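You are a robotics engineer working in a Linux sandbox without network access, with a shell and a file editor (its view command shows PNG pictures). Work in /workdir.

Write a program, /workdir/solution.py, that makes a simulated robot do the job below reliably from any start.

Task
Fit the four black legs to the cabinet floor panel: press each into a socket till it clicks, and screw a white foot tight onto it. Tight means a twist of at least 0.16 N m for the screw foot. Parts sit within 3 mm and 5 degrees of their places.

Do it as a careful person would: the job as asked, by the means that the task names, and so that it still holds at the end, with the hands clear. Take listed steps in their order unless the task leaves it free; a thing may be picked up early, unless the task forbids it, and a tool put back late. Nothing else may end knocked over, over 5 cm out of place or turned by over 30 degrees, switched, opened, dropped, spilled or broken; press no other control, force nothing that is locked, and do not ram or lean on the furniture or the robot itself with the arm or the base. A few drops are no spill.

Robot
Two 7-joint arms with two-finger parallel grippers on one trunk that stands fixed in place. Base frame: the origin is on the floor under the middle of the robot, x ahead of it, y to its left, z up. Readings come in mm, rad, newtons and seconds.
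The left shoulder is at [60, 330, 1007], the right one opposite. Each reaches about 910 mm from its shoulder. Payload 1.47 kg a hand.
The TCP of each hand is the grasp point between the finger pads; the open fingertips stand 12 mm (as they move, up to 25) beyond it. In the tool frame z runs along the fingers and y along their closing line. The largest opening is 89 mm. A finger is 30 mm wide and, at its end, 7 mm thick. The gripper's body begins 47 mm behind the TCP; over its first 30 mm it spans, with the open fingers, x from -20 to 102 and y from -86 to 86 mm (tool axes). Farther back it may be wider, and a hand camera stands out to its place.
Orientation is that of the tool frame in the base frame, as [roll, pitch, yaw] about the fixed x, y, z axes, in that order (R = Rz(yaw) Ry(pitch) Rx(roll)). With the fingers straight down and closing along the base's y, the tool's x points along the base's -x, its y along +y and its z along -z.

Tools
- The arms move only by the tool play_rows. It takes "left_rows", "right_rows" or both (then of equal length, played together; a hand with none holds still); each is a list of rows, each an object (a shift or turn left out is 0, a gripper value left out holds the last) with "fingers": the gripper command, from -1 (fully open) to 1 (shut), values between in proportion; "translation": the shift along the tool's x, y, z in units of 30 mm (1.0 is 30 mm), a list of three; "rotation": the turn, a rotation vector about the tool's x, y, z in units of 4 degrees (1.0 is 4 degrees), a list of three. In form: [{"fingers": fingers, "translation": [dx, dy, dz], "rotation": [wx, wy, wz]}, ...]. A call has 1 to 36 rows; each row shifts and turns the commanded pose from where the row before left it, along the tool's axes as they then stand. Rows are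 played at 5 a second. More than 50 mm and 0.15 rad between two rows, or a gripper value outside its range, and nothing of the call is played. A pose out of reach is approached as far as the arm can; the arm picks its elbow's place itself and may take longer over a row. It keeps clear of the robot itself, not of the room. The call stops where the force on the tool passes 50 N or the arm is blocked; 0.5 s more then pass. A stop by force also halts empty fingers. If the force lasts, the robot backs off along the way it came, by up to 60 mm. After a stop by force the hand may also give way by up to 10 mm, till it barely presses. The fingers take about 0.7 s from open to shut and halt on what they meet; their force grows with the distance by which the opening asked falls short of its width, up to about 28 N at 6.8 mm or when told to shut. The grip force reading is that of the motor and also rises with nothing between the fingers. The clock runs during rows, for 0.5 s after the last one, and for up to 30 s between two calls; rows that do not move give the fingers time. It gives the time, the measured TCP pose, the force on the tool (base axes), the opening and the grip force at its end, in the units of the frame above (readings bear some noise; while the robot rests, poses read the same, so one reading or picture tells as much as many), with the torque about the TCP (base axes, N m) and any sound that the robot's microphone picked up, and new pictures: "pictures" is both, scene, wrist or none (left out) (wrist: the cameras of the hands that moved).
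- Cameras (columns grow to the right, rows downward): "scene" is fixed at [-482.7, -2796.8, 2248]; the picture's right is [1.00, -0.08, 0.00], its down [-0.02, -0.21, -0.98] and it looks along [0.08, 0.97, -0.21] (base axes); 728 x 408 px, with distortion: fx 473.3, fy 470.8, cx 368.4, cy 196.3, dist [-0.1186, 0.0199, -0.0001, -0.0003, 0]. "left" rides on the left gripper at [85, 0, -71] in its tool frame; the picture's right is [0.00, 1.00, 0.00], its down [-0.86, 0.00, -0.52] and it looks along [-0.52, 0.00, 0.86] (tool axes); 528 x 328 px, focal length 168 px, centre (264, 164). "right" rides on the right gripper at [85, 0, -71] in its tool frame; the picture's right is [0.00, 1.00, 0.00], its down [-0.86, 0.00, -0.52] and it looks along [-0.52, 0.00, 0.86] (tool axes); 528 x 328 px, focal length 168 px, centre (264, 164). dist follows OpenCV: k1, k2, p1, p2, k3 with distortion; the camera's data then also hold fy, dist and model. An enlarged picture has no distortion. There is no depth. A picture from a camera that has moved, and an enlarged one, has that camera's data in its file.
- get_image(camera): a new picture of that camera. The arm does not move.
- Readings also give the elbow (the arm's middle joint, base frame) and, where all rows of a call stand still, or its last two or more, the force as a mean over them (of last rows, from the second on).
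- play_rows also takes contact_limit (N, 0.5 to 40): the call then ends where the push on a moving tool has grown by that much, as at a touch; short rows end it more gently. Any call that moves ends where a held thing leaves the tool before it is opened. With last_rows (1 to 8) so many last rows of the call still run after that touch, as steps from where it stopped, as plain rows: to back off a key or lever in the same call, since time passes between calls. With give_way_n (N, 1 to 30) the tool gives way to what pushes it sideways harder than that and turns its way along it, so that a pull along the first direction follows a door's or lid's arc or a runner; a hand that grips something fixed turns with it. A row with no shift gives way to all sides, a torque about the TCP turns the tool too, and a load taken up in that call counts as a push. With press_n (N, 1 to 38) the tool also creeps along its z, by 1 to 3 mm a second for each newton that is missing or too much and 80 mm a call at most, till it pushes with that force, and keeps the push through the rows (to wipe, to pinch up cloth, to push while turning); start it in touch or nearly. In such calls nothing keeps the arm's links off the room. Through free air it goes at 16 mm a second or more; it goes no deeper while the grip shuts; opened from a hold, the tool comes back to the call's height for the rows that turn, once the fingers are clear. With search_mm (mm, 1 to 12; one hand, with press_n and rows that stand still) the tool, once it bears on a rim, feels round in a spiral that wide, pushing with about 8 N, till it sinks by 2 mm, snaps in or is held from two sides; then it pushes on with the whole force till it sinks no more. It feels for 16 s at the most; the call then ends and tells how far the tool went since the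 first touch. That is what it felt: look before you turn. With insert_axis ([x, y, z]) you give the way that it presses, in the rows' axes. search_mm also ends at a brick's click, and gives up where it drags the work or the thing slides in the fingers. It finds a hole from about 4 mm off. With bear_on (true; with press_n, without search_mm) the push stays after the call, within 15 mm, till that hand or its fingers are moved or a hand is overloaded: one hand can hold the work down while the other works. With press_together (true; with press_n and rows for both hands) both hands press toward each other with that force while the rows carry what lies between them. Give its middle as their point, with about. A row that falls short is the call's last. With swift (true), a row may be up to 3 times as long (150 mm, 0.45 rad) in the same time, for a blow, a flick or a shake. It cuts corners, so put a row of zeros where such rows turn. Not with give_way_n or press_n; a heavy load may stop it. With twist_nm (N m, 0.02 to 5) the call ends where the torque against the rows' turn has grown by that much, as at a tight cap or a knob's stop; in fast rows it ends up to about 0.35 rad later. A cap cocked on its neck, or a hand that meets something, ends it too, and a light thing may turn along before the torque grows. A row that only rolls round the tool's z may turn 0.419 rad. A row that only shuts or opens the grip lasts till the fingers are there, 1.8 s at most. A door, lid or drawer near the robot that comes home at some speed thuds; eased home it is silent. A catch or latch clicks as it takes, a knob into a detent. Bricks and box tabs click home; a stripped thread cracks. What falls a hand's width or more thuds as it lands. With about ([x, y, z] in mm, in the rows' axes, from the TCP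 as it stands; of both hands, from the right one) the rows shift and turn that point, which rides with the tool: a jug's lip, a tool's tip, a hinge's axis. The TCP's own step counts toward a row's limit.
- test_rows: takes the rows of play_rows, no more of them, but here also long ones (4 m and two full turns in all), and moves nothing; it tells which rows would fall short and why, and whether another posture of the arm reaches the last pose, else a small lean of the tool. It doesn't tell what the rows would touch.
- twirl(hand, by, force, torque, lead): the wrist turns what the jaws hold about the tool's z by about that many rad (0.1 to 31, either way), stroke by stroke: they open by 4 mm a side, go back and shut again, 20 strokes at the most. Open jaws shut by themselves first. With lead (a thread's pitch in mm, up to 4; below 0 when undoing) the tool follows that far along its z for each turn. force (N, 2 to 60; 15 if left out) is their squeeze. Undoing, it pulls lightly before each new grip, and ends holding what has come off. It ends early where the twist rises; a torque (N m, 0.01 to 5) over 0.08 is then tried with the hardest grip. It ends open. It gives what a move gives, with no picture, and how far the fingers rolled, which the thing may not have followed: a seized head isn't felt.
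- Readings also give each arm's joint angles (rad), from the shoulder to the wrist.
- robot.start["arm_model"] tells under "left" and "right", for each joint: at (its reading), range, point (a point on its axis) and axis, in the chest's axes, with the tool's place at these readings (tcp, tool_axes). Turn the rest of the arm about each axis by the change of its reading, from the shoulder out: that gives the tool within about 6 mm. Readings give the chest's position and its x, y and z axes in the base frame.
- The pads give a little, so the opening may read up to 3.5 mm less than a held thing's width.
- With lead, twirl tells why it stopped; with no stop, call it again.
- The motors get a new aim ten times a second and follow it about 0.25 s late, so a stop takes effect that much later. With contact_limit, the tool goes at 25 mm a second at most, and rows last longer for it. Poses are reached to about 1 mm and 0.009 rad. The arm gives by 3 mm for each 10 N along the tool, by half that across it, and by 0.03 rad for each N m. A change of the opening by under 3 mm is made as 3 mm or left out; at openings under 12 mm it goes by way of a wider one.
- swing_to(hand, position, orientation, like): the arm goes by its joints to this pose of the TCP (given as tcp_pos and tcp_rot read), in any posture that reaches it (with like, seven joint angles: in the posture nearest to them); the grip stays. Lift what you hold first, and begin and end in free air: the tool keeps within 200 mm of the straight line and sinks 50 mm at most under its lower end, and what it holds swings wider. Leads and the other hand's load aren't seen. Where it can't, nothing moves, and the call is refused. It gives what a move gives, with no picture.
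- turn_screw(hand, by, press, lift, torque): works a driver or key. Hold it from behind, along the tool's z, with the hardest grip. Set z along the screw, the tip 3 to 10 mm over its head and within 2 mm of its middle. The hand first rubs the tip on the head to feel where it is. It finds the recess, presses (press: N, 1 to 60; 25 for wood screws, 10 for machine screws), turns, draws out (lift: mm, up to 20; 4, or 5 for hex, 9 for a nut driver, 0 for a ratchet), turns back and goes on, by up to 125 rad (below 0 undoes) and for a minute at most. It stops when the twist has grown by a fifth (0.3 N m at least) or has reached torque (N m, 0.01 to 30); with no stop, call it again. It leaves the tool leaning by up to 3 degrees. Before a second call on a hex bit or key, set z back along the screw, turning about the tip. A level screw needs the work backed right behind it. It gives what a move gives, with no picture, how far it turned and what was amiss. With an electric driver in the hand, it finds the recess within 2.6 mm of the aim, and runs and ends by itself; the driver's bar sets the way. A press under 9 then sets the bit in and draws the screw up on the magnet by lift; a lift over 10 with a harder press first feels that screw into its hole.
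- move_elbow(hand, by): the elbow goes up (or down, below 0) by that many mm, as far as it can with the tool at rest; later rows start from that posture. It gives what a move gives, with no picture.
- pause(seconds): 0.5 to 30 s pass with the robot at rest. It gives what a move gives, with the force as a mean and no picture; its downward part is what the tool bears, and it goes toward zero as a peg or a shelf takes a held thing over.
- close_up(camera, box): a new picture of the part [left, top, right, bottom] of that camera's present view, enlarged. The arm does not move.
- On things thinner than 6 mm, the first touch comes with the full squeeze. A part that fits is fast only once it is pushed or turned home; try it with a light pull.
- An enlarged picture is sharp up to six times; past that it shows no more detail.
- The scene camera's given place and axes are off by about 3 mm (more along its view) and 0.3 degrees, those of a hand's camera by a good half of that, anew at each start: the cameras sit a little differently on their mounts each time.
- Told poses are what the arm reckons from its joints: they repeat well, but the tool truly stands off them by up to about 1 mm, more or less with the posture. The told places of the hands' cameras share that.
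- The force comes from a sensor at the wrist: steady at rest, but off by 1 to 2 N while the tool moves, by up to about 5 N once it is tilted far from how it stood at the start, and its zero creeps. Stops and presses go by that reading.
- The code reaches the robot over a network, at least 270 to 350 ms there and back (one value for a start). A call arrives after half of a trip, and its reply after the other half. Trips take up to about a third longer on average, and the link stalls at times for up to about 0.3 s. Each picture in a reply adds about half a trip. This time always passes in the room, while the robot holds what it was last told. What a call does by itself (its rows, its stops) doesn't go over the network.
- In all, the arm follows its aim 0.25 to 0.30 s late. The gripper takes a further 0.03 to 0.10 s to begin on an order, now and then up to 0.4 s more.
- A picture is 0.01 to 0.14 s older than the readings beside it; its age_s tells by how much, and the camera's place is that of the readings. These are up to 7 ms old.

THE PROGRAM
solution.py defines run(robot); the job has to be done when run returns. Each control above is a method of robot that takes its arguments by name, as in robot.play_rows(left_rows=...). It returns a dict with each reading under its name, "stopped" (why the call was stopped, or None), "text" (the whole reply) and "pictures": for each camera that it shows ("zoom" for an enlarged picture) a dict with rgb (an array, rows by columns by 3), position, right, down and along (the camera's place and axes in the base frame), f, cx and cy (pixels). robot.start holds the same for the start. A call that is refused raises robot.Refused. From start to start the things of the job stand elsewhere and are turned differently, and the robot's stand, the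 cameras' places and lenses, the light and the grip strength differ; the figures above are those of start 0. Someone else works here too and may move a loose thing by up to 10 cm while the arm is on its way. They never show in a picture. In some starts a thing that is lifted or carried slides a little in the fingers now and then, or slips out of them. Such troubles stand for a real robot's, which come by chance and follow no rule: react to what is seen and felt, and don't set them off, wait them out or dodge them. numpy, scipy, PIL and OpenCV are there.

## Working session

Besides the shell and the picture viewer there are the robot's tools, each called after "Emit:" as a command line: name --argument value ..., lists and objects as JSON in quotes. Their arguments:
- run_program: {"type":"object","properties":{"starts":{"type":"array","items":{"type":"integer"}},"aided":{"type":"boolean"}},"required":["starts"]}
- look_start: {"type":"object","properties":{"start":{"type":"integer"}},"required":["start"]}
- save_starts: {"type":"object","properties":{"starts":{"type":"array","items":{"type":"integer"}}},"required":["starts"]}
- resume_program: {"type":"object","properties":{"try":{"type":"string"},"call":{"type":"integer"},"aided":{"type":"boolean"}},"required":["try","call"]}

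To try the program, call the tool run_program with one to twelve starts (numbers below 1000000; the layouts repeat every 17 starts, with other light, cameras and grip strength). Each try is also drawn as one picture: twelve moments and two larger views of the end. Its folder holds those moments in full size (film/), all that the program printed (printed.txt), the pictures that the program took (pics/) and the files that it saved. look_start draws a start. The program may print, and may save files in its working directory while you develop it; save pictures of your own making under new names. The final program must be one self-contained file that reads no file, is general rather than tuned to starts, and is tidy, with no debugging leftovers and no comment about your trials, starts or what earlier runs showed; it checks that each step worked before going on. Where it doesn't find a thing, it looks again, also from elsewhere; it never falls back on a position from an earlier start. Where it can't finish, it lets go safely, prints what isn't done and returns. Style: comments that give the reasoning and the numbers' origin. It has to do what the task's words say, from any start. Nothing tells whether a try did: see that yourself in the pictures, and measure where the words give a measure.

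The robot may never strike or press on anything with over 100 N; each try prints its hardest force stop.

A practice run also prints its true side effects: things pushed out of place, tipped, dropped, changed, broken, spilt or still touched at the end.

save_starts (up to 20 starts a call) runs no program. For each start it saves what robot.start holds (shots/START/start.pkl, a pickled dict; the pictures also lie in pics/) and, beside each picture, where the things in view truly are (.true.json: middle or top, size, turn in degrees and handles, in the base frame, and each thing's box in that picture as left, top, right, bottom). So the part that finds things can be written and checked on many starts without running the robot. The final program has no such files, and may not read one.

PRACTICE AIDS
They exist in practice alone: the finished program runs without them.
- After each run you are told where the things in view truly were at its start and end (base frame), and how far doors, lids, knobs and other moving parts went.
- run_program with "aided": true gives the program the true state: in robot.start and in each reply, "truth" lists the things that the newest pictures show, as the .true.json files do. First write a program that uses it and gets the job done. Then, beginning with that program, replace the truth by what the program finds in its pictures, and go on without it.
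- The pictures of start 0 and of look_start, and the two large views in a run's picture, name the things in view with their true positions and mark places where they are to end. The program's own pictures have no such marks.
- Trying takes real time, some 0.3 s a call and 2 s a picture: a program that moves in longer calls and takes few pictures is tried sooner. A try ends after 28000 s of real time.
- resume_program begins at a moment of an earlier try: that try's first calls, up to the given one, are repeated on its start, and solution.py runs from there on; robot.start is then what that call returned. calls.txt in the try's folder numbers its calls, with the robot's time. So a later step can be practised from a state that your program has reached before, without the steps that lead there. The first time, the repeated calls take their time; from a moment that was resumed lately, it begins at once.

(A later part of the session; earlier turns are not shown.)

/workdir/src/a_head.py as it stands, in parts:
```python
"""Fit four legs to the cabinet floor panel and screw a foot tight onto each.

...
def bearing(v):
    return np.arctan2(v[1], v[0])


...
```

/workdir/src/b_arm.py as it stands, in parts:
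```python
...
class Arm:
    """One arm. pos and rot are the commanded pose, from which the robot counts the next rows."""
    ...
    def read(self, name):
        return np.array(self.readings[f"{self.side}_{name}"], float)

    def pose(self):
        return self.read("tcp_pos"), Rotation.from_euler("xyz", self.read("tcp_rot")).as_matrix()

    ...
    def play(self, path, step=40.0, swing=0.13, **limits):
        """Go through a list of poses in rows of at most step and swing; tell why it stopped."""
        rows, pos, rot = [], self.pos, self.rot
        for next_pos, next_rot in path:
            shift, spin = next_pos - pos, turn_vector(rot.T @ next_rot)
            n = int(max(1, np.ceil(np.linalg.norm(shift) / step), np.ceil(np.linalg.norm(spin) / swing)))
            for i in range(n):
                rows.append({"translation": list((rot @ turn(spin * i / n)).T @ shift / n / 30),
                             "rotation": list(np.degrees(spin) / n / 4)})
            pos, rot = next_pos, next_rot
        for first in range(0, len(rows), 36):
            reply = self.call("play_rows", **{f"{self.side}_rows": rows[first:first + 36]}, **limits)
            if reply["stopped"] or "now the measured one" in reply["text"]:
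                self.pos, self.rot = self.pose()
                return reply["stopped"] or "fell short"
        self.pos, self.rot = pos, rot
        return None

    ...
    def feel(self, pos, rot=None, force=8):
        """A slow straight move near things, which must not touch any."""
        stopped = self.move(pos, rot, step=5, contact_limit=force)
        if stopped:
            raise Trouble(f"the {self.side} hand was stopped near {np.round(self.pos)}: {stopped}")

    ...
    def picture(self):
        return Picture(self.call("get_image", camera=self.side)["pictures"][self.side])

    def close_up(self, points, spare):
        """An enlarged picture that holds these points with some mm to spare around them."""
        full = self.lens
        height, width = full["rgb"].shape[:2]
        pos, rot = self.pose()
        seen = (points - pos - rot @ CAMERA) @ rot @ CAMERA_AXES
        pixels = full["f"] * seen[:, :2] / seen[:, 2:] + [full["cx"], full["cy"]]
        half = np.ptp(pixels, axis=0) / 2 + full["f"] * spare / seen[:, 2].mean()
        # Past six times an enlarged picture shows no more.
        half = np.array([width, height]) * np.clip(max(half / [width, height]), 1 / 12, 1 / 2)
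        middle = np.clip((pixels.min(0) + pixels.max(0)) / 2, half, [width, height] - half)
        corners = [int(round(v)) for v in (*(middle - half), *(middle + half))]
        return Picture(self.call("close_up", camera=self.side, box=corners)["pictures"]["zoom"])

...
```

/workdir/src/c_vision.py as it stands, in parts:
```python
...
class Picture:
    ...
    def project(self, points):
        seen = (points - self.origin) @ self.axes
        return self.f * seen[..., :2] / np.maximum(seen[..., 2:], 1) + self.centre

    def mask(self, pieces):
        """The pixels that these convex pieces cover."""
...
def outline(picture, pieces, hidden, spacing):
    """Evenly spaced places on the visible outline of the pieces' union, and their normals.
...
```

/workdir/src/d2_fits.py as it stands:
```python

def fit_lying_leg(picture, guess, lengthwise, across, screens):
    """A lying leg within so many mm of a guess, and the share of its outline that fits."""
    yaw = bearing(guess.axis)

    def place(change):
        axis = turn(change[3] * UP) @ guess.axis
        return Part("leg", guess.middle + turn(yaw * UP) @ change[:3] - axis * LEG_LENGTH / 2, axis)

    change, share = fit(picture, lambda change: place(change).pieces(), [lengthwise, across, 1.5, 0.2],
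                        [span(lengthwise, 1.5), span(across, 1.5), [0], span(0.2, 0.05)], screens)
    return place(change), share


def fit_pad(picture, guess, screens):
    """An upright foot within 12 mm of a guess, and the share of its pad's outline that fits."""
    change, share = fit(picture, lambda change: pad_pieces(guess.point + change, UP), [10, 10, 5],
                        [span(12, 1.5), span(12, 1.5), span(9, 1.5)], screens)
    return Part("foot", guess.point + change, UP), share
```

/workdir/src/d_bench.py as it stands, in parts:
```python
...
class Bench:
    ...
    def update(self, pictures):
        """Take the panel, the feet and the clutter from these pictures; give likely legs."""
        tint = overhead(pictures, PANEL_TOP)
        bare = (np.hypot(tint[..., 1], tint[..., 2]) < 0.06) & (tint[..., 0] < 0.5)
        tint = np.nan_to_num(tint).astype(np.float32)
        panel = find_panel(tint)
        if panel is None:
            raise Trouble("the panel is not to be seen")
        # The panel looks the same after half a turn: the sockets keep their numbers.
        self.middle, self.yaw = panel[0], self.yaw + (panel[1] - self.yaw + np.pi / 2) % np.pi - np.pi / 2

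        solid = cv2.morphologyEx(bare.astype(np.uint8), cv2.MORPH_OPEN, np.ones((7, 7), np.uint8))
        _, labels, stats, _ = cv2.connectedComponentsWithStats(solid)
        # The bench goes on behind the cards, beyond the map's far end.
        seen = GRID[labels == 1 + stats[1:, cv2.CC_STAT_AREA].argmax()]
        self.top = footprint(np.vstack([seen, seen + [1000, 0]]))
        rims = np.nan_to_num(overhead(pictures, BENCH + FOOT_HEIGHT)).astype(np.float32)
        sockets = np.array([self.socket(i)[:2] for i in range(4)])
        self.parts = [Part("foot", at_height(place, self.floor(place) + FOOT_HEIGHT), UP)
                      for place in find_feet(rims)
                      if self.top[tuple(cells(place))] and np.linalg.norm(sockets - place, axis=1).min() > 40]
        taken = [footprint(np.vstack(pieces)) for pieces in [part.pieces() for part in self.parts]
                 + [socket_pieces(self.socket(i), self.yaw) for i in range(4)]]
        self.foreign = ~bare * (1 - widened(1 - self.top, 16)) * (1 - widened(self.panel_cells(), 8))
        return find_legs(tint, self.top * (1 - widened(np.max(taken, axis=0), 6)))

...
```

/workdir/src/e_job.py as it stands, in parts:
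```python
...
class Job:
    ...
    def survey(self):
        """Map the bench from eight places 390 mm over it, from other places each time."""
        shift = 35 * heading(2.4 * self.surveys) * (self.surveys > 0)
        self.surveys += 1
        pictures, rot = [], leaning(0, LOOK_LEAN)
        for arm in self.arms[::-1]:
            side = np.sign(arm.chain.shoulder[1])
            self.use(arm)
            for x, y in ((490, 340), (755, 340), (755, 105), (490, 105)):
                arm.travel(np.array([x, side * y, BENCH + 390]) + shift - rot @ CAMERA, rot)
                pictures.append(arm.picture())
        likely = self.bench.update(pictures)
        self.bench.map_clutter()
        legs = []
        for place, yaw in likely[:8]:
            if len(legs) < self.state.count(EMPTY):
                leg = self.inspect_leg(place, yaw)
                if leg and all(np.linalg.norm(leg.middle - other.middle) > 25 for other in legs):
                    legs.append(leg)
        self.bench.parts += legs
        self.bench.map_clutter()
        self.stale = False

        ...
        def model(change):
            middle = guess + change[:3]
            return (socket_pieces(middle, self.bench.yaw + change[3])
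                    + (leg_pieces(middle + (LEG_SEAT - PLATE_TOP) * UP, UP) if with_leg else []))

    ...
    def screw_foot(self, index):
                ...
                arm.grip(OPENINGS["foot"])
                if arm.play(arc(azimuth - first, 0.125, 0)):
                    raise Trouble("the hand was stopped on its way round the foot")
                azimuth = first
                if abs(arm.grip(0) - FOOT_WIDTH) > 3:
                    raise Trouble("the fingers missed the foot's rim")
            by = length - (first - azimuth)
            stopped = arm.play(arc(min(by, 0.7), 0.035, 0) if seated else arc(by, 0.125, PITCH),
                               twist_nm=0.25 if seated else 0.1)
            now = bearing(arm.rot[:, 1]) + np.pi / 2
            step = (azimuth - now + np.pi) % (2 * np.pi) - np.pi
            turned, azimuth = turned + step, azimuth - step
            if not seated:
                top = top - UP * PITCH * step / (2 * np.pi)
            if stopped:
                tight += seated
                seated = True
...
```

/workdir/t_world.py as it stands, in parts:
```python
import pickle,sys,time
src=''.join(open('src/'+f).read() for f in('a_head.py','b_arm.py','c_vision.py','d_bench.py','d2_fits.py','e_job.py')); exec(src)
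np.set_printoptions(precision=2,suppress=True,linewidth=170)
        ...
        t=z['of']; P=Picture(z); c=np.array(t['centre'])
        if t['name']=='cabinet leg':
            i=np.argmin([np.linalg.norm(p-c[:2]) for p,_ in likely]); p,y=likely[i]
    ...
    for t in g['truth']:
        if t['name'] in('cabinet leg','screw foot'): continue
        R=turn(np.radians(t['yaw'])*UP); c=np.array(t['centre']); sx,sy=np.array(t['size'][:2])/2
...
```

View /workdir/pics/m.png

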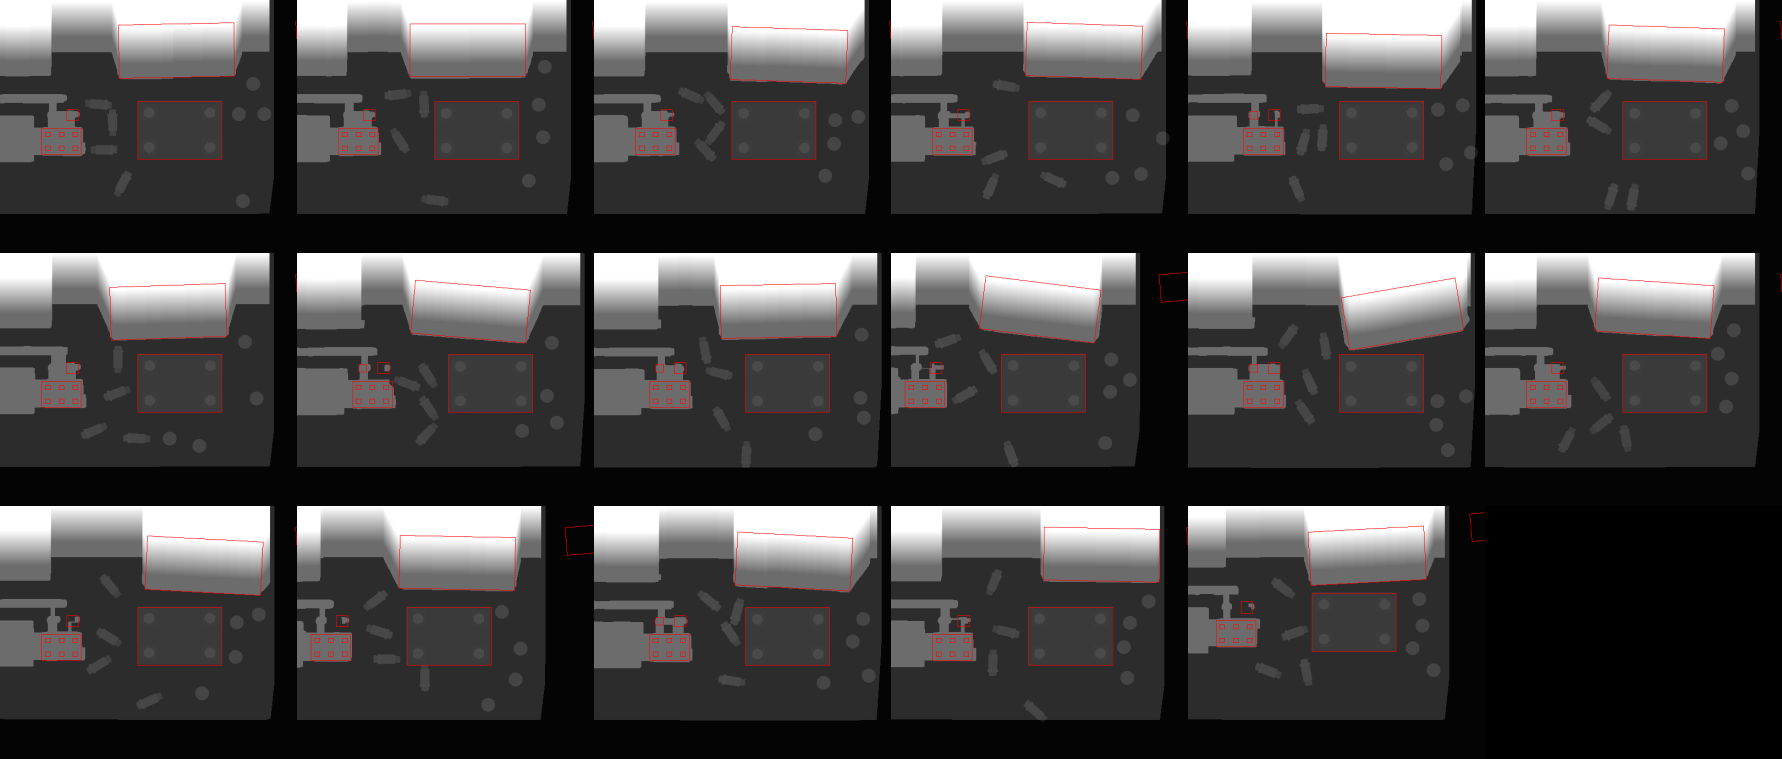

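```bash
cd /workdir; cat > sub.py <<'E'
def sub(f,a,b):
    f='/workdir/src/'+f; s=open(f).read(); assert s.count(a)==1,(f,s.count(a),a); open(f,'w').write(s.replace(a,b))
E
python3 - <<'E'
from sub import sub
sub('d_bench.py','(tint[..., 0] < 0.5)','(tint[..., 0] < 0.33)')
sub('e_job.py','((490, 340), (755, 340), (755, 105), (490, 105))','((450, 340), (745, 340), (745, 105), (450, 105))')
E
cat > src/z_dev.py <<'E'


# ======================= development overlay =======================
import sys, time, traceback
np.set_printoptions(precision=1, suppress=True, linewidth=200)
LOG = open("log.txt", "w"); N = [0, 0]; T0 = time.process_time()
def log(*a): print(*a, file=LOG, flush=True)
def who(d=2):
    out = []; f = sys._getframe(d)
    while f and len(out) < 3:
        n = f.f_code.co_name
        if n not in ("play", "move", "call", "<lambda>", "<genexpr>", "w", "_call", "work", "run", "<listcomp>"): out.append(n)
        if n in ("work", "run"): break
        f = f.f_back
    return "/".join(out[::-1])
_c = Arm.call
def _call(self, control, **a):
    r = _c(self, control, **a); N[0] += 1
    rows = a.get(self.side + "_rows"); extra = {k: v for k, v in a.items() if k in ("contact_limit", "twist_nm", "press_n", "by", "torque")}
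    p, R = self.pose()
    log(f"{N[0]:3d} t{r.get('t',0):.0f} {self.side[0]} {who()} {control if not rows else len(rows)} {extra or ''} p{p} lean{np.degrees(np.arccos(-R[2,2])):.0f} az{np.degrees(bearing(R[:,1])+np.pi/2):.0f} F{self.read('force')} Tz{self.read('torque')[2]:.2f} w{self.read('grip_width')} q{self.read('joint angles')[[2,4,5,6]]}",
        f"STOP[{r['stopped'][:70]}]" if r.get("stopped") else "", f"HEARD[{r['heard']}]" if r.get("heard") else "")
    if r.get("stopped") or "measured one" in r["text"]:
        t = [l for l in r["text"].split("\n") if not l.startswith(("left_", "right_", "t:", "chest", "truth"))]
        log("      text:", " | ".join(t)[:330])
    if control in ("close_up", "get_image") and r.get("truth") and control == "close_up":
        log("      truth:", "; ".join(f"{t['name'].split()[-1]} {t['centre']} y{t['yaw']} t{t['tilt']}" for t in r["truth"] if t["name"] in ("cabinet leg", "screw foot", "cabinet floor panel")))
    return r
Arm.call = _call
_f = fit
def fit(picture, model, spreads, ranges, screens=(), sign=1):
    change, share = _f(picture, model, spreads, ranges, screens, sign); N[1] += 1
    pieces = model(change); name = who()
    log(f"      fit#{N[1]} {name} change{np.round(change,2).tolist()} share {share:.2f} mid{np.vstack(pieces).mean(0)}")
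    try:
        w, n = outline(picture, pieces, picture.mask(screens), 3)
        im = (255 * (picture.rgb[:, :, ::-1] / 255) ** .6).astype("u1").copy()
        for u, v in w @ picture.project(np.vstack(pieces)):
            if 0 <= v < im.shape[0] - 1 and 0 <= u < im.shape[1] - 1: im[int(round(v)), int(round(u))] = (0, 0, 255)
        cv2.putText(im, f"{name.split('/')[-1]} {share:.2f}", (3, im.shape[0] - 6), 0, .5, (0, 255, 255), 1)
        cv2.imwrite(f"fit{N[1]:03d}.png", im)
    except Exception as e: log("draw failed", e)
    return change, share
_p = print
def print(*a, **k):
    _p(*a, **k)
    if "file" not in k: _p("PRINT", *a, file=LOG, flush=True)
_run = run
def run(robot):
    try: _run(robot)
    except Exception: log(traceback.format_exc()); raise
    _p("calls", N[0], "cpu", round(time.process_time() - T0))
E
cat > src/dv.sh <<'E'
#!/bin/bash
cd /workdir/src; ./mk.sh a_head.py b_arm.py c_vision.py d_bench.py d2_fits.py e_job.py "$@"
E
chmod +x src/dv.sh; src/dv.sh z_dev.py
```

```text
(no output)
```

Emit:
run_program --starts '[1]' --aided true

```text
start 1: the program ran to its end; ended at 1367 s after 540 calls; force stops 0; side effects: none; picture: runs/018_start1/film.png
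truly, at the start (base frame, mm): cabinet leg middle [776.0, 249.0, 757.0], turned -84.0 degrees; cabinet leg middle [391.0, 114.0, 757.0], turned 83.0 degrees; cabinet leg middle [609.0, 242.0, 757.0], turned 32.0 degrees; cabinet leg middle [741.0, 153.0, 757.0], turned 1.0 degrees; screw foot middle [463.0, -225.0, 756.0], turned 16.0 degrees; screw foot middle [621.0, -277.0, 756.0], turned 41.0 degrees; screw foot middle [877.0, -282.0, 756.0], turned 53.0 degrees; screw foot middle [739.0, -261.0, 756.0], turned -116.0 degrees; blue pipe stub middle [580.0, 345.0, 780.0], turned -90.0 degrees; red pipe stub middle [630.0, 345.0, 780.0], turned -90.0 degrees; blue pipe stub middle [580.0, 395.0, 780.0], turned -90.0 degrees; cabinet floor panel middle [645.0, -35.0, 759.0], turned -90.0 degrees; red pipe stub middle [630.0, 395.0, 780.0], turned -90.0 degrees; pipe block middle [605.0, 395.0, 752.0], turned -90.0 degrees; blue pipe stub middle [580.0, 445.0, 780.0], turned -90.0 degrees; pressure gauge middle [700.0, 355.0, 757.0], turned -90.0 degrees
truly, at the end (base frame, mm): cabinet leg middle [583.0, 80.0, 809.0], turned -126.0 degrees; cabinet leg middle [705.0, -141.0, 809.0], turned 132.0 degrees; cabinet leg middle [581.0, -140.0, 809.0], turned 33.0 degrees; cabinet leg middle [707.0, 79.0, 809.0], turned 74.0 degrees; screw foot middle [707.0, 79.0, 855.0], turned 36.0 degrees; screw foot middle [581.0, -140.0, 855.0], turned 37.0 degrees; screw foot middle [583.0, 80.0, 855.0], turned 9.0 degrees; screw foot middle [705.0, -141.0, 855.0], turned -99.0 degrees; blue pipe stub middle [580.0, 445.0, 780.0], turned -90.0 degrees; blue pipe stub middle [580.0, 395.0, 780.0], turned -90.0 degrees; red pipe stub middle [630.0, 445.0, 780.0], turned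 -90.0 degrees; blue pipe stub middle [580.0, 345.0, 780.0], turned -90.0 degrees; red pipe stub middle [630.0, 395.0, 780.0], turned -90.0 degrees; pipe block middle [605.0, 395.0, 752.0], turned -90.0 degrees; red pipe stub middle [630.0, 345.0, 780.0], turned -90.0 degrees
Socket 1: the left arm was stopped near [661. -50. 854.]: stopped in row 21 (left hand): the held thing left the tool; the commanded pose is now the measured one.
Socket 4: the leg does not go into its place.
states [4, 4, 4, 4]
calls 540 cpu 24
```

```bash
cd /workdir/runs/018_start1; grep -v "truth:" log.txt | cut -c1-230 | sed -n 1,135p
```

```text
  1 t7 l use/park/travel 31  p[ 379.6  519.6 1079.4] lean14 az29 F[ 0.3 -0.1 -0.6] Tz0.00 w88.9 q[-0.2 -0.1  1.2  0.1]  
  2 t14 r survey/travel 29  p[ 384.  -339.7 1039.8] lean14 az-0 F[0.1 0.1 0.5] Tz0.00 w88.9 q[-0.3 -0.2  1.1  0.2]  
  3 t0 r survey/picture get_image  p[ 384.  -339.7 1039.8] lean14 az-0 F[0.1 0.1 0.5] Tz0.00 w88.9 q[-0.3 -0.2  1.1  0.2]  
  4 t19 r survey/travel 14  p[ 678.9 -340.  1041.8] lean14 az0 F[0.4 0.2 0.4] Tz0.01 w88.9 q[-0.3  0.1  1.1 -0.1]  
  5 t21 r survey/travel/set_elbow swing_to  p[ 680.  -340.1 1040.7] lean14 az0 F[0.3 0.1 0.2] Tz0.01 w88.9 q[-0.   0.   1.1 -0. ]  
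  6 t0 r survey/picture get_image  p[ 680.  -340.1 1040.7] lean14 az0 F[0.3 0.1 0.2] Tz0.01 w88.9 q[-0.   0.   1.1 -0. ]  
  7 t25 r survey/travel 12  p[ 679.5 -105.4 1039.7] lean14 az-0 F[ 0.4 -0.2  0.1] Tz0.01 w88.9 q[ 0.1 -0.1  1.2  0.4]  
  8 t0 r survey/picture get_image  p[ 679.5 -105.4 1039.7] lean14 az-0 F[ 0.4 -0.2  0.1] Tz0.01 w88.9 q[ 0.1 -0.1  1.2  0.4]  
  9 t29 r survey/travel 14  p[ 384.7 -104.9 1039.9] lean14 az0 F[0.1 0.1 0.2] Tz0.01 w88.9 q[ 0.2 -0.1  1.1  0.7]  
 10 t0 r survey/picture get_image  p[ 384.7 -104.9 1039.9] lean14 az0 F[0.1 0.1 0.2] Tz0.01 w88.9 q[ 0.2 -0.1  1.1  0.7]  
 11 t33 r use/park/travel 14  p[ 379.6 -520.  1079.5] lean14 az-29 F[ 0.7  0.  -0.2] Tz-0.01 w88.9 q[-0.4 -0.3  1.2  0.2]  
 12 t35 r park/travel/set_elbow swing_to  p[ 379.8 -519.8 1079.7] lean14 az-28 F[0.2 0.2 0.2] Tz-0.01 w88.9 q[ 0.   0.   1.2 -0.1]  
 13 t38 l survey/travel 8  p[ 383.9  340.  1040.2] lean14 az-0 F[-0.2 -0.1 -0.1] Tz-0.01 w88.9 q[-0.  -0.   1.1 -0. ]  
 14 t0 l survey/picture get_image  p[ 383.9  340.  1040.2] lean14 az-0 F[-0.2 -0.1 -0.1] Tz-0.01 w88.9 q[-0.  -0.   1.1 -0. ]  
 15 t43 l survey/travel 14  p[ 679.4  339.6 1041. ] lean14 az-0 F[-0.1  0.1 -0.3] Tz0.01 w88.9 q[-0.   0.   1.1 -0. ]  
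 16 t0 l survey/picture get_image  p[ 679.4  339.6 1041. ] lean14 az-0 F[-0.1  0.1 -0.3] Tz0.01 w88.9 q[-0.   0.   1.1 -0. ]  
 17 t47 l survey/travel 12  p[ 680.1  104.8 1040.5] lean14 az-0 F[ 0.1 -0.1 -0.4] Tz0.01 w88.9 q[ 0.1 -0.1  1.2  0.4]  
 18 t0 l survey/picture get_image  p[ 680.1  104.8 1040.5] lean14 az-0 F[ 0.1 -0.1 -0.4] Tz0.01 w88.9 q[ 0.1 -0.1  1.2  0.4]  
 19 t51 l survey/travel 14  p[ 384.9  105.  1040. ] lean14 az-0 F[-0.1  0.  -0.3] Tz0.01 w88.9 q[ 0.2 -0.1  1.1  0.7]  
 20 t0 l survey/picture get_image  p[ 384.9  105.  1040. ] lean14 az-0 F[-0.1  0.  -0.3] Tz0.01 w88.9 q[ 0.2 -0.1  1.1  0.7]  
 21 t58 l inspect_leg/look_at/travel 14  p[711.4 259.9 958.4] lean14 az-6 F[ 0.3 -0.1 -0.1] Tz0.01 w88.9 q[-0.1  0.1  0.9 -0. ]  
 22 t0 l survey/inspect_leg/close_up close_up  p[711.4 259.9 958.4] lean14 az-6 F[ 0.3 -0.1 -0.1] Tz0.01 w88.9 q[-0.1  0.1  0.9 -0. ]  
      fit#1 survey/inspect_leg/fit_lying_leg change[-1.02, 1.16, -1.66, -0.02] share 0.61 mid[775.8 245.5 755.7]
      fit#2 survey/inspect_leg/fit_lying_leg change[0.89, -1.13, -1.49, -0.02] share 0.99 mid[774.2 260.3 755.9]
 23 t64 l inspect_leg/look_at/travel 16  p[336.9 148.8 957.1] lean14 az-33 F[ 0.5 -0.1  0. ] Tz-0.01 w88.9 q[ 0.1  0.1  0.8 -0.1]  
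 24 t0 l survey/inspect_leg/close_up close_up  p[336.9 148.8 957.1] lean14 az-33 F[ 0.5 -0.1  0. ] Tz-0.01 w88.9 q[ 0.1  0.1  0.8 -0.1]  
      fit#3 survey/inspect_leg/fit_lying_leg change[3.24, 1.58, -1.74, -0.11] share 0.93 mid[389.6 109.9 755.6]
      fit#4 survey/inspect_leg/fit_lying_leg change[-3.31, -1.63, -1.98, -0.12] share 0.67 mid[391.2 124.6 755.4]
 25 t68 l inspect_leg/look_at/travel 9  p[543.  252.9 956.8] lean14 az-9 F[ 0.1  0.  -0.1] Tz0.00 w88.9 q[-0.1 -0.   0.7  0. ]  
 26 t0 l survey/inspect_leg/close_up close_up  p[543.  252.9 956.8] lean14 az-9 F[ 0.1  0.  -0.1] Tz0.00 w88.9 q[-0.1 -0.   0.7  0. ]  
      fit#5 survey/inspect_leg/fit_lying_leg change[0.55, 1.04, -1.5, -0.09] share 0.99 mid[601.6 241.2 755.9]
      fit#6 survey/inspect_leg/fit_lying_leg change[-0.67, -1.04, -1.74, -0.09] share 0.64 mid[614.1 249.2 755.6]
 27 t72 l inspect_leg/look_at/travel 9  p[679.3 170.6 957.6] lean14 az-14 F[ 0.1  0.  -0.3] Tz0.00 w88.9 q[0.  0.  0.9 0. ]  
 28 t0 l survey/inspect_leg/close_up close_up  p[679.3 170.6 957.6] lean14 az-14 F[ 0.1  0.  -0.3] Tz0.00 w88.9 q[0.  0.  0.9 0. ]  
      fit#7 survey/inspect_leg/fit_lying_leg change[-1.68, 3.01, -1.2, 0.02] share 0.83 mid[733.  156.9 756.2]
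      fit#8 survey/inspect_leg/fit_lying_leg change[1.56, -3.12, -1.0, -0.0] share 0.61 mid[747.8 157.1 756.4]
 29 t76 l fetch_leg/pick/grip 1  p[679.1 169.4 957.6] lean14 az-14 F[0.2 0.  0. ] Tz0.00 w43.6 q[ 0.  -0.   0.9  0. ]  
 30 t82 l fetch_leg/pick/travel 28  p[403.2 140.  826.6] lean48 az263 F[-0.3  0.1  1.6] Tz0.05 w43.6 q[ 0.4  1.   1.  -2.3]  
 31 t84 l pick/travel/set_elbow swing_to  p[403.3 140.2 827.2] lean48 az263 F[-0.2 -0.5  1.3] Tz0.02 w43.6 q[ 0.   1.   1.  -2.3]  
 32 t0 l pick/sight/close_up close_up  p[403.3 140.2 827.2] lean48 az263 F[-0.2 -0.5  1.3] Tz0.02 w43.6 q[ 0.   1.   1.  -2.3]  
      fit#9 pick/sight/fit_lying_leg change[-1.87, -0.51, -0.41, -0.0] share 0.97 mid[389.9 108.  755.2]
 33 t85 l stand_leg/fetch_leg/pick 1  p[401.8 138.4 816.9] lean48 az263 F[-0.2 -0.2  1.3] Tz0.04 w43.6 q[ 0.   1.1  1.  -2.3]  
 34 t88 l fetch_leg/pick/feel 10 {'contact_limit': 8} p[396.1 139.1 772.6] lean48 az263 F[-0.4 -0.1  1.6] Tz0.06 w43.6 q[ 0.   1.1  0.9 -2.5]  
 35 t90 l fetch_leg/pick/grip 1  p[396.  139.2 772.6] lean48 az263 F[-0.2  0.   1.7] Tz0.04 w31.7 q[ 0.   1.1  0.9 -2.5]  
 36 t91 l stand_leg/fetch_leg/pick 2  p[398.8 138.7 797.4] lean48 az263 F[-0.6  0.1  1.2] Tz0.09 w31.7 q[ 0.   1.1  1.  -2.4]  
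 37 t97 l stand_leg/set_on/travel 25  p[661.  -49.6 854.5] lean25 az202 F[ 0.   0.  -0.6] Tz0.00 w0.0 q[-0.1 -0.4  0.9 -1.9] STOP[stopped in row 21 (left hand): the held thing left the tool; the comma] 
      text: left joints allow a turn about the tool's z of: [1.222, -5.585] | stopped in row 21 (left hand): the held thing left the tool; the commanded pose is now the measured one
PRINT Socket 1: the left arm was stopped near [661. -50. 854.]: stopped in row 21 (left hand): the held thing left the tool; the commanded pose is now the measured one.
 38 t98 l recover/release/grip 1  p[661.1 -49.6 854.5] lean25 az202 F[ 0.2  0.1 -0.4] Tz0.00 w46.4 q[-0.1 -0.4  0.9 -1.9]  
 39 t106 l use/park/travel 36  p[ 478.5  482.2 1074.7] lean14 az-5 F[ 0.1 -0.1  0. ] Tz0.01 w46.4 q[-0.5 -0.3  1.1 -0.2]  
 40 t109 l use/park/travel 8  p[ 380.1  520.1 1079.7] lean14 az29 F[ 0.4  0.  -0.5] Tz0.01 w46.4 q[-0.4 -0.3  1.2  0.2]  
 41 t111 l park/travel/set_elbow swing_to  p[ 380.2  520.4 1079.5] lean14 az29 F[ 0.1  0.  -0.6] Tz0.00 w46.4 q[-0.  -0.   1.2 -0. ]  
 42 t113 r survey/travel 9  p[ 359.2 -315.7 1040.7] lean14 az0 F[0.2 0.  0.3] Tz0.01 w88.9 q[ 0.2  0.2  1.2 -0.1]  
 43 t0 r survey/picture get_image  p[ 359.2 -315.7 1040.7] lean14 az0 F[0.2 0.  0.3] Tz0.01 w88.9 q[ 0.2  0.2  1.2 -0.1]  
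 44 t118 r survey/travel 14  p[ 655.3 -315.7 1041. ] lean14 az0 F[0.6 0.4 0.7] Tz0.00 w88.9 q[ 0.3 -0.1  1.   0.1]  
 45 t0 r survey/picture get_image  p[ 655.3 -315.7 1041. ] lean14 az0 F[0.6 0.4 0.7] Tz0.00 w88.9 q[ 0.3 -0.1  1.   0.1]  
 46 t122 r survey/travel 10  p[ 654.2  -81.6 1041.8] lean14 az0 F[0.3 0.1 0.4] Tz0.00 w88.9 q[ 0.4 -0.3  1.2  0.6]  
 47 t124 r survey/travel/set_elbow swing_to  p[ 653.8  -82.3 1040.3] lean14 az-0 F[ 0.1 -0.1  0.4] Tz0.01 w88.9 q[ 0.  -0.1  1.1  0.5]  
 48 t0 r survey/picture get_image  p[ 653.8  -82.3 1040.3] lean14 az-0 F[ 0.1 -0.1  0.4] Tz0.01 w88.9 q[ 0.  -0.1  1.1  0.5]  
 49 t128 r survey/travel 13  p[ 359.6  -81.  1041.4] lean14 az-0 F[0.3 0.2 0.2] Tz0.00 w88.9 q[ 0.2 -0.1  1.1  0.8]  
 50 t0 r survey/picture get_image  p[ 359.6  -81.  1041.4] lean14 az-0 F[0.3 0.2 0.2] Tz0.00 w88.9 q[ 0.2 -0.1  1.1  0.8]  
 51 t133 r use/park/travel 15  p[ 380.1 -520.7 1080. ] lean14 az-28 F[0.6 0.7 0.2] Tz-0.02 w88.9 q[-0.5 -0.4  1.2  0.3]  
 52 t135 r park/travel/set_elbow swing_to  p[ 380.5 -519.9 1080.2] lean14 az-28 F[0.5 0.2 0.1] Tz0.00 w88.9 q[ 0.   0.   1.2 -0.1]  
 53 t137 l survey/travel 7  p[ 358.6  363.5 1040.1] lean14 az0 F[0.3 0.  0.1] Tz0.00 w46.4 q[ 0.1  0.1  1.2 -0.2]  
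 54 t0 l survey/picture get_image  p[ 358.6  363.5 1040.1] lean14 az0 F[0.3 0.  0.1] Tz0.00 w46.4 q[ 0.1  0.1  1.2 -0.2]  
 55 t142 l survey/travel 14  p[ 653.3  364.2 1041.6] lean14 az-0 F[ 0.2 -0.1 -0.4] Tz0.00 w46.4 q[ 0.2 -0.   1.  -0. ]  
 56 t0 l survey/picture get_image  p[ 653.3  364.2 1041.6] lean14 az-0 F[ 0.2 -0.1 -0.4] Tz0.00 w46.4 q[ 0.2 -0.   1.  -0. ]  
 57 t146 l survey/travel 9  p[ 653.9  129.2 1040.4] lean14 az-0 F[ 0.  -0.1 -0.1] Tz0.00 w46.4 q[ 0.3 -0.2  1.1  0.5]  
 58 t0 l survey/picture get_image  p[ 653.9  129.2 1040.4] lean14 az-0 F[ 0.  -0.1 -0.1] Tz0.00 w46.4 q[ 0.3 -0.2  1.1  0.5]  
 59 t151 l survey/travel 13  p[ 359.5  128.3 1041.1] lean14 az0 F[-0.2  0.   0. ] Tz-0.01 w46.4 q[0.3 0.1 1.1 0.5]  
 60 t152 l survey/travel/set_elbow swing_to  p[ 359.4  128.8 1040.6] lean14 az-0 F[-0.1  0.  -0.5] Tz0.01 w46.4 q[ 0.  -0.2  1.1  0.7]  
 61 t0 l survey/picture get_image  p[ 359.4  128.8 1040.6] lean14 az-0 F[-0.1  0.  -0.5] Tz0.01 w46.4 q[ 0.  -0.2  1.1  0.7]  
 62 t158 l inspect_leg/look_at/travel 12  p[608.4  42.8 975.1] lean14 az-27 F[ 0.2  0.2 -0.3] Tz0.00 w46.4 q[-0.1  0.   0.9 -0. ]  
 63 t0 l survey/inspect_leg/close_up close_up  p[608.4  42.8 975.1] lean14 az-27 F[ 0.2  0.2 -0.3] Tz0.00 w46.4 q[-0.1  0.   0.9 -0. ]  
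      fit#10 survey/inspect_leg/fit_lying_leg change[2.39, 0.31, -1.8, 0.07] share 0.98 mid[661.3  10.5 773.6]
      fit#11 survey/inspect_leg/fit_lying_leg change[-2.47, -0.31, -1.63, 0.08] share 0.63 mid[675.2  15.4 773.7]
 64 t162 l inspect_leg/look_at/travel 12  p[710.8 260.6 957.7] lean14 az-6 F[-0.1 -0.2  0. ] Tz0.00 w46.4 q[-0.3  0.2  0.9 -0.1]  
 65 t0 l survey/inspect_leg/close_up close_up  p[710.8 260.6 957.7] lean14 az-6 F[-0.1 -0.2  0. ] Tz0.00 w46.4 q[-0.3  0.2  0.9 -0.1]  
      fit#12 survey/inspect_leg/fit_lying_leg change[-0.83, 1.31, -1.02, -0.0] share 0.69 mid[775.8 245.7 756.3]
      fit#13 survey/inspect_leg/fit_lying_leg change[0.76, -1.23, -1.09, -0.02] share 0.98 mid[774.1 260.4 756.3]
 66 t165 l inspect_leg/look_at/travel 5  p[679.2 171.2 957.7] lean14 az-14 F[0.2 0.8 0. ] Tz-0.03 w46.4 q[-0.2  0.1  0.9 -0.1]  
 67 t0 l survey/inspect_leg/close_up close_up  p[679.2 171.2 957.7] lean14 az-14 F[0.2 0.8 0. ] Tz-0.03 w46.4 q[-0.2  0.1  0.9 -0.1]  
      fit#14 survey/inspect_leg/fit_lying_leg change[-1.41, 2.85, -1.27, 0.02] share 0.83 mid[733.2 156.7 756.1]
      fit#15 survey/inspect_leg/fit_lying_leg change[1.25, -2.99, -1.07, -0.0] share 0.60 mid[748.1 157.  756.3]
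 68 t169 l inspect_leg/look_at/travel 10  p[544.1 253.5 957.4] lean14 az-9 F[ 0.1 -0.2 -0.5] Tz0.01 w46.4 q[-0.2 -0.   0.7  0. ]  
 69 t0 l survey/inspect_leg/close_up close_up  p[544.1 253.5 957.4] lean14 az-9 F[ 0.1 -0.2 -0.5] Tz0.01 w46.4 q[-0.2 -0.   0.7  0. ]  
      fit#16 survey/inspect_leg/fit_lying_leg change[0.66, 1.08, -1.77, 0.04] share 0.99 mid[601.8 241.3 755.6]
      fit#17 survey/inspect_leg/fit_lying_leg change[-0.78, -1.11, -1.71, 0.04] share 0.64 mid[614.3 249.3 755.7]
 70 t174 l use/park/travel 13  p[ 379.9  519.7 1080.2] lean14 az29 F[ 0.3  0.  -0.3] Tz0.00 w46.4 q[-0.4 -0.3  1.2  0.2]  
 71 t176 l park/travel/set_elbow swing_to  p[ 380.5  519.6 1080.2] lean14 az28 F[ 0.1  0.  -0.6] Tz0.00 w46.4 q[-0.   0.   1.2 -0. ]  
 72 t177 r fetch_leg/pick/grip 1  p[ 380.3 -520.  1080.5] lean14 az-28 F[ 0.4  0.5 -0.4] Tz-0.01 w44.3 q[ 0.   0.   1.2 -0.1]  
 73 t184 r fetch_leg/pick/travel 29  p[670.4  13.9 841.9] lean12 az19 F[ 0.   0.1 -0.1] Tz0.01 w44.3 q[ 0.4 -0.4  0.8  0.4]  
 74 t186 r pick/travel/set_elbow swing_to  p[670.8  13.2 841.9] lean12 az19 F[ 0.   0.1 -0.3] Tz0.01 w44.3 q[ 0.  -0.1  0.8  0.2]  
 75 t0 r pick/sight/close_up close_up  p[670.8  13.2 841.9] lean12 az19 F[ 0.   0.1 -0.3] Tz0.01 w44.3 q[ 0.  -0.1  0.8  0.2]  
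      fit#18 pick/sight/fit_lying_leg change[-1.0, -3.28, 1.75, 0.0] share 0.96 mid[661.4   7.1 775.3]
 76 t188 r stand_leg/fetch_leg/pick 1  p[670.3  10.9 831.3] lean12 az19 F[ 0.   0.1 -0.2] Tz0.01 w44.3 q[ 0.  -0.1  0.8  0.2]  
 77 t190 r fetch_leg/pick/feel 9 {'contact_limit': 8} p[670.3  10.1 786.1] lean12 az19 F[0.2 0.  0.3] Tz0.01 w44.3 q[ 0.  -0.1  0.7  0.2]  
 78 t191 r fetch_leg/pick/grip 1  p[670.4  10.2 785.8] lean12 az19 F[ 0.   0.2 -0.1] Tz0.01 w31.7 q[ 0.  -0.1  0.7  0.2]  
 79 t193 r stand_leg/fetch_leg/pick 2  p[669.8   9.9 810.8] lean12 az19 F[ 0.  -0.1 -0.5] Tz0.02 w31.7 q[ 0.  -0.1  0.8  0.2]  
 80 t198 r fetch_leg/put_down/travel 21  p[398.8 121.2 794.9] lean12 az120 F[-0.3 -0.5 -1. ] Tz0.00 w31.7 q[ 0.6 -0.2  0.7 -1.1]  
 81 t200 r put_down/travel/set_elbow swing_to  p[399.5 121.8 795.1] lean12 az120 F[-0.5 -0.6 -0.6] Tz-0.01 w31.7 q[ 0.   0.3  0.7 -1.4]  
 82 t202 r stand_leg/fetch_leg/put_down 9 {'contact_limit': 4} p[399.  122.3 768.4] lean12 az120 F[-0.5 -0.4 -0.7] Tz-0.01 w31.7 q[ 0.1  0.3  0.6 -1.5]  
 83 t204 r put_down/release/grip 1  p[399.3 122.4 768.7] lean12 az120 F[-0.4 -0.4 -0.5] Tz-0.01 w47.2 q[ 0.1  0.3  0.6 -1.5]  
 84 t206 r fetch_leg/pick/grip 1  p[399.2 122.3 768.7] lean12 az120 F[-0.6 -0.2 -0.4] Tz-0.01 w43.9 q[ 0.1  0.3  0.6 -1.5]  
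 85 t214 r fetch_leg/pick/travel 36  p[377.8 134.7 831.8] lean33 az-17 F[ 0.8  1.3 -0.7] Tz-0.10 w43.9 q[-0.6  0.   1.4  1.2]  
 86 t217 r fetch_leg/pick/travel 10  p[390.4 137.2 825.7] lean48 az-60 F[ 1.5  1.7 -0.1] Tz-0.24 w43.9 q[-0.8 -0.   1.5  2.1]  
 87 t219 r pick/travel/set_elbow swing_to  p[390.  137.2 825.4] lean48 az-60 F[ 1.8  1.6 -0.3] Tz-0.25 w43.9 q[-0.  -0.6  1.6  2.4]  
 88 t0 r pick/sight/close_up close_up  p[390.  137.2 825.4] lean48 az-60 F[ 1.8  1.6 -0.3] Tz-0.25 w43.9 q[-0.  -0.6  1.6  2.4]  
      fit#19 pick/sight/fit_lying_leg change[-1.81, 1.67, 0.74, -0.01] share 0.99 mid[403.1 111.2 758.1]
 89 t221 r stand_leg/fetch_leg/pick 1  p[389.9 134.5 815.7] lean48 az-60 F[ 1.7  1.7 -0.4] Tz-0.24 w43.9 q[-0.  -0.6  1.6  2.4]  
 90 t223 r fetch_leg/pick/feel 9 {'contact_limit': 8} p[389.6 134.8 770.1] lean48 az-60 F[ 1.7  1.8 -0.3] Tz-0.25 w43.9 q[-0.  -0.6  1.6  2.4]  
 91 t225 r fetch_leg/pick/grip 1  p[390.3 134.5 770.6] lean48 az-60 F[ 1.7  1.7 -0.1] Tz-0.25 w31.7 q[-0.  -0.6  1.6  2.4]  
 92 t226 r stand_leg/fetch_leg/pick 2  p[389.9 134.2 795.4] lean48 az-60 F[ 1.7  1.9 -0.8] Tz-0.27 w31.7 q[-0.  -0.6  1.6  2.4]  
 93 t234 r stand_leg/set_on/travel 36  p[666.8 -75.6 852.4] lean45 az92 F[ 1.7  1.6 -1. ] Tz-0.22 w31.7 q[ 0.2 -0.9  1.5 -0.6]  
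 94 t236 r stand_leg/set_on/travel 6  p[ 702.3 -130.5  865.3] lean45 az110 F[ 1.5  1.8 -1. ] Tz-0.21 w31.7 q[ 0.2 -0.9  1.5 -1.1]  
 95 t0 r set_on/sight_held/close_up close_up  p[ 702.3 -130.5  865.3] lean45 az110 F[ 1.5  1.8 -1. ] Tz-0.21 w31.7 q[ 0.2 -0.9  1.5 -1.1]  
      fit#20 stand_leg/set_on/sight_held change[1.1, 0.73, -0.02, 0.02] share 0.92 mid[ 707.5 -142.6  820.8]
 96 t0 r set_on/sight_socket/close_up close_up  p[ 702.3 -130.5  865.3] lean45 az110 F[ 1.5  1.8 -1. ] Tz-0.21 w31.7 q[ 0.2 -0.9  1.5 -1.1]  
      fit#21 stand_leg/set_on/sight_socket change[-0.88, -0.2, -0.99, -0.0] share 0.90 mid[ 706.1 -144.7  767.4]
 97 t239 r stand_leg/set_on/feel 4 {'contact_limit': 8} p[ 701.4 -131.9  846. ] lean46 az110 F[ 2.1  1.8 -0.6] Tz-0.28 w31.7 q[ 0.2 -0.9  1.4 -1.1]  
 98 t242 r stand_leg/set_on 10 {'contact_limit': 10} p[ 701.5 -131.8  828.7] lean46 az110 F[1.1 2.  2.3] Tz-0.22 w31.7 q[ 0.2 -1.   1.4 -1. ]  
 99 t244 r stand_leg/release/grip 1  p[ 701.5 -131.9  826.9] lean46 az110 F[ 1.7  1.8 -0.7] Tz-0.24 w46.8 q[ 0.2 -1.   1.4 -1. ]  
100 t250 r press_leg/travel 27  p[ 714.9 -142.3  908.9] lean15 az20 F[-0.2  0.   0. ] Tz0.01 w46.8 q[ 0.3 -0.2  0.8  0. ]  
101 t251 r press_leg/travel/set_elbow swing_to  p[ 714.  -142.   909.5] lean15 az20 F[-0.3 -0.1 -0.2] Tz0.01 w46.8 q[ 0.   0.   0.8 -0.1]  
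102 t253 r press_leg/grip 1  p[ 714.3 -142.2  909.8] lean15 az20 F[0.  0.1 0. ] Tz0.01 w0.0 q[ 0.   0.   0.8 -0.1]  
103 t0 r press_leg/sight_socket/close_up close_up  p[ 714.3 -142.2  909.8] lean15 az20 F[0.  0.1 0. ] Tz0.01 w0.0 q[ 0.   0.   0.8 -0.1]  
      fit#22 press_leg/sight_socket change[1.19, 0.54, 1.21, -0.0] share 0.98 mid[ 707.3 -144.2  797.2]
104 t255 r press_leg/feel 4 {'contact_limit': 8} p[ 715.4 -141.2  890.3] lean15 az20 F[-0.5 -0.1 -0.2] Tz0.00 w0.0 q[ 0.   0.   0.8 -0.1]  
105 t257 r press_leg 5 {'contact_limit': 3} p[ 715.9 -140.9  884.3] lean15 az20 F[-0.2  0.   0.8] Tz0.01 w0.0 q[ 0.   0.   0.8 -0.1] STOP[stopped in row 5 (right hand): the force on the tool changed by as muc] 
      text: right joints allow a turn about the tool's z of: [3.491, -3.316] | stopped in row 5 (right hand): the force on the tool changed by as much as was asked; the commanded pose now lies on the row's line, as far along as th
106 t258 r press_leg 1  p[ 716.4 -141.   884.3] lean15 az20 F[-0.6  0.2  3.6] Tz0.01 w0.0 q[ 0.   0.   0.8 -0.1]  
107 t260 r press_leg 1  p[ 716.3 -140.5  884.5] lean15 az20 F[-0.8  0.1  5.9] Tz0.00 w0.0 q[ 0.   0.   0.8 -0.1]  
108 t261 r press_leg 1  p[ 716.7 -140.6  884.5] lean15 az20 F[-1.2  0.3  8.7] Tz0.00 w0.0 q[ 0.   0.   0.7 -0.1]  
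109 t262 r press_leg 1  p[ 716.9 -140.1  884.1] lean16 az20 F[-0.9  0.2 10.7] Tz0.00 w0.0 q[ 0.   0.   0.7 -0.1]  
110 t263 r press_leg 1  p[ 717.3 -139.5  884.2] lean16 az20 F[-1.   0.3 12.6] Tz-0.01 w0.0 q[ 0.   0.   0.7 -0.1]  
```

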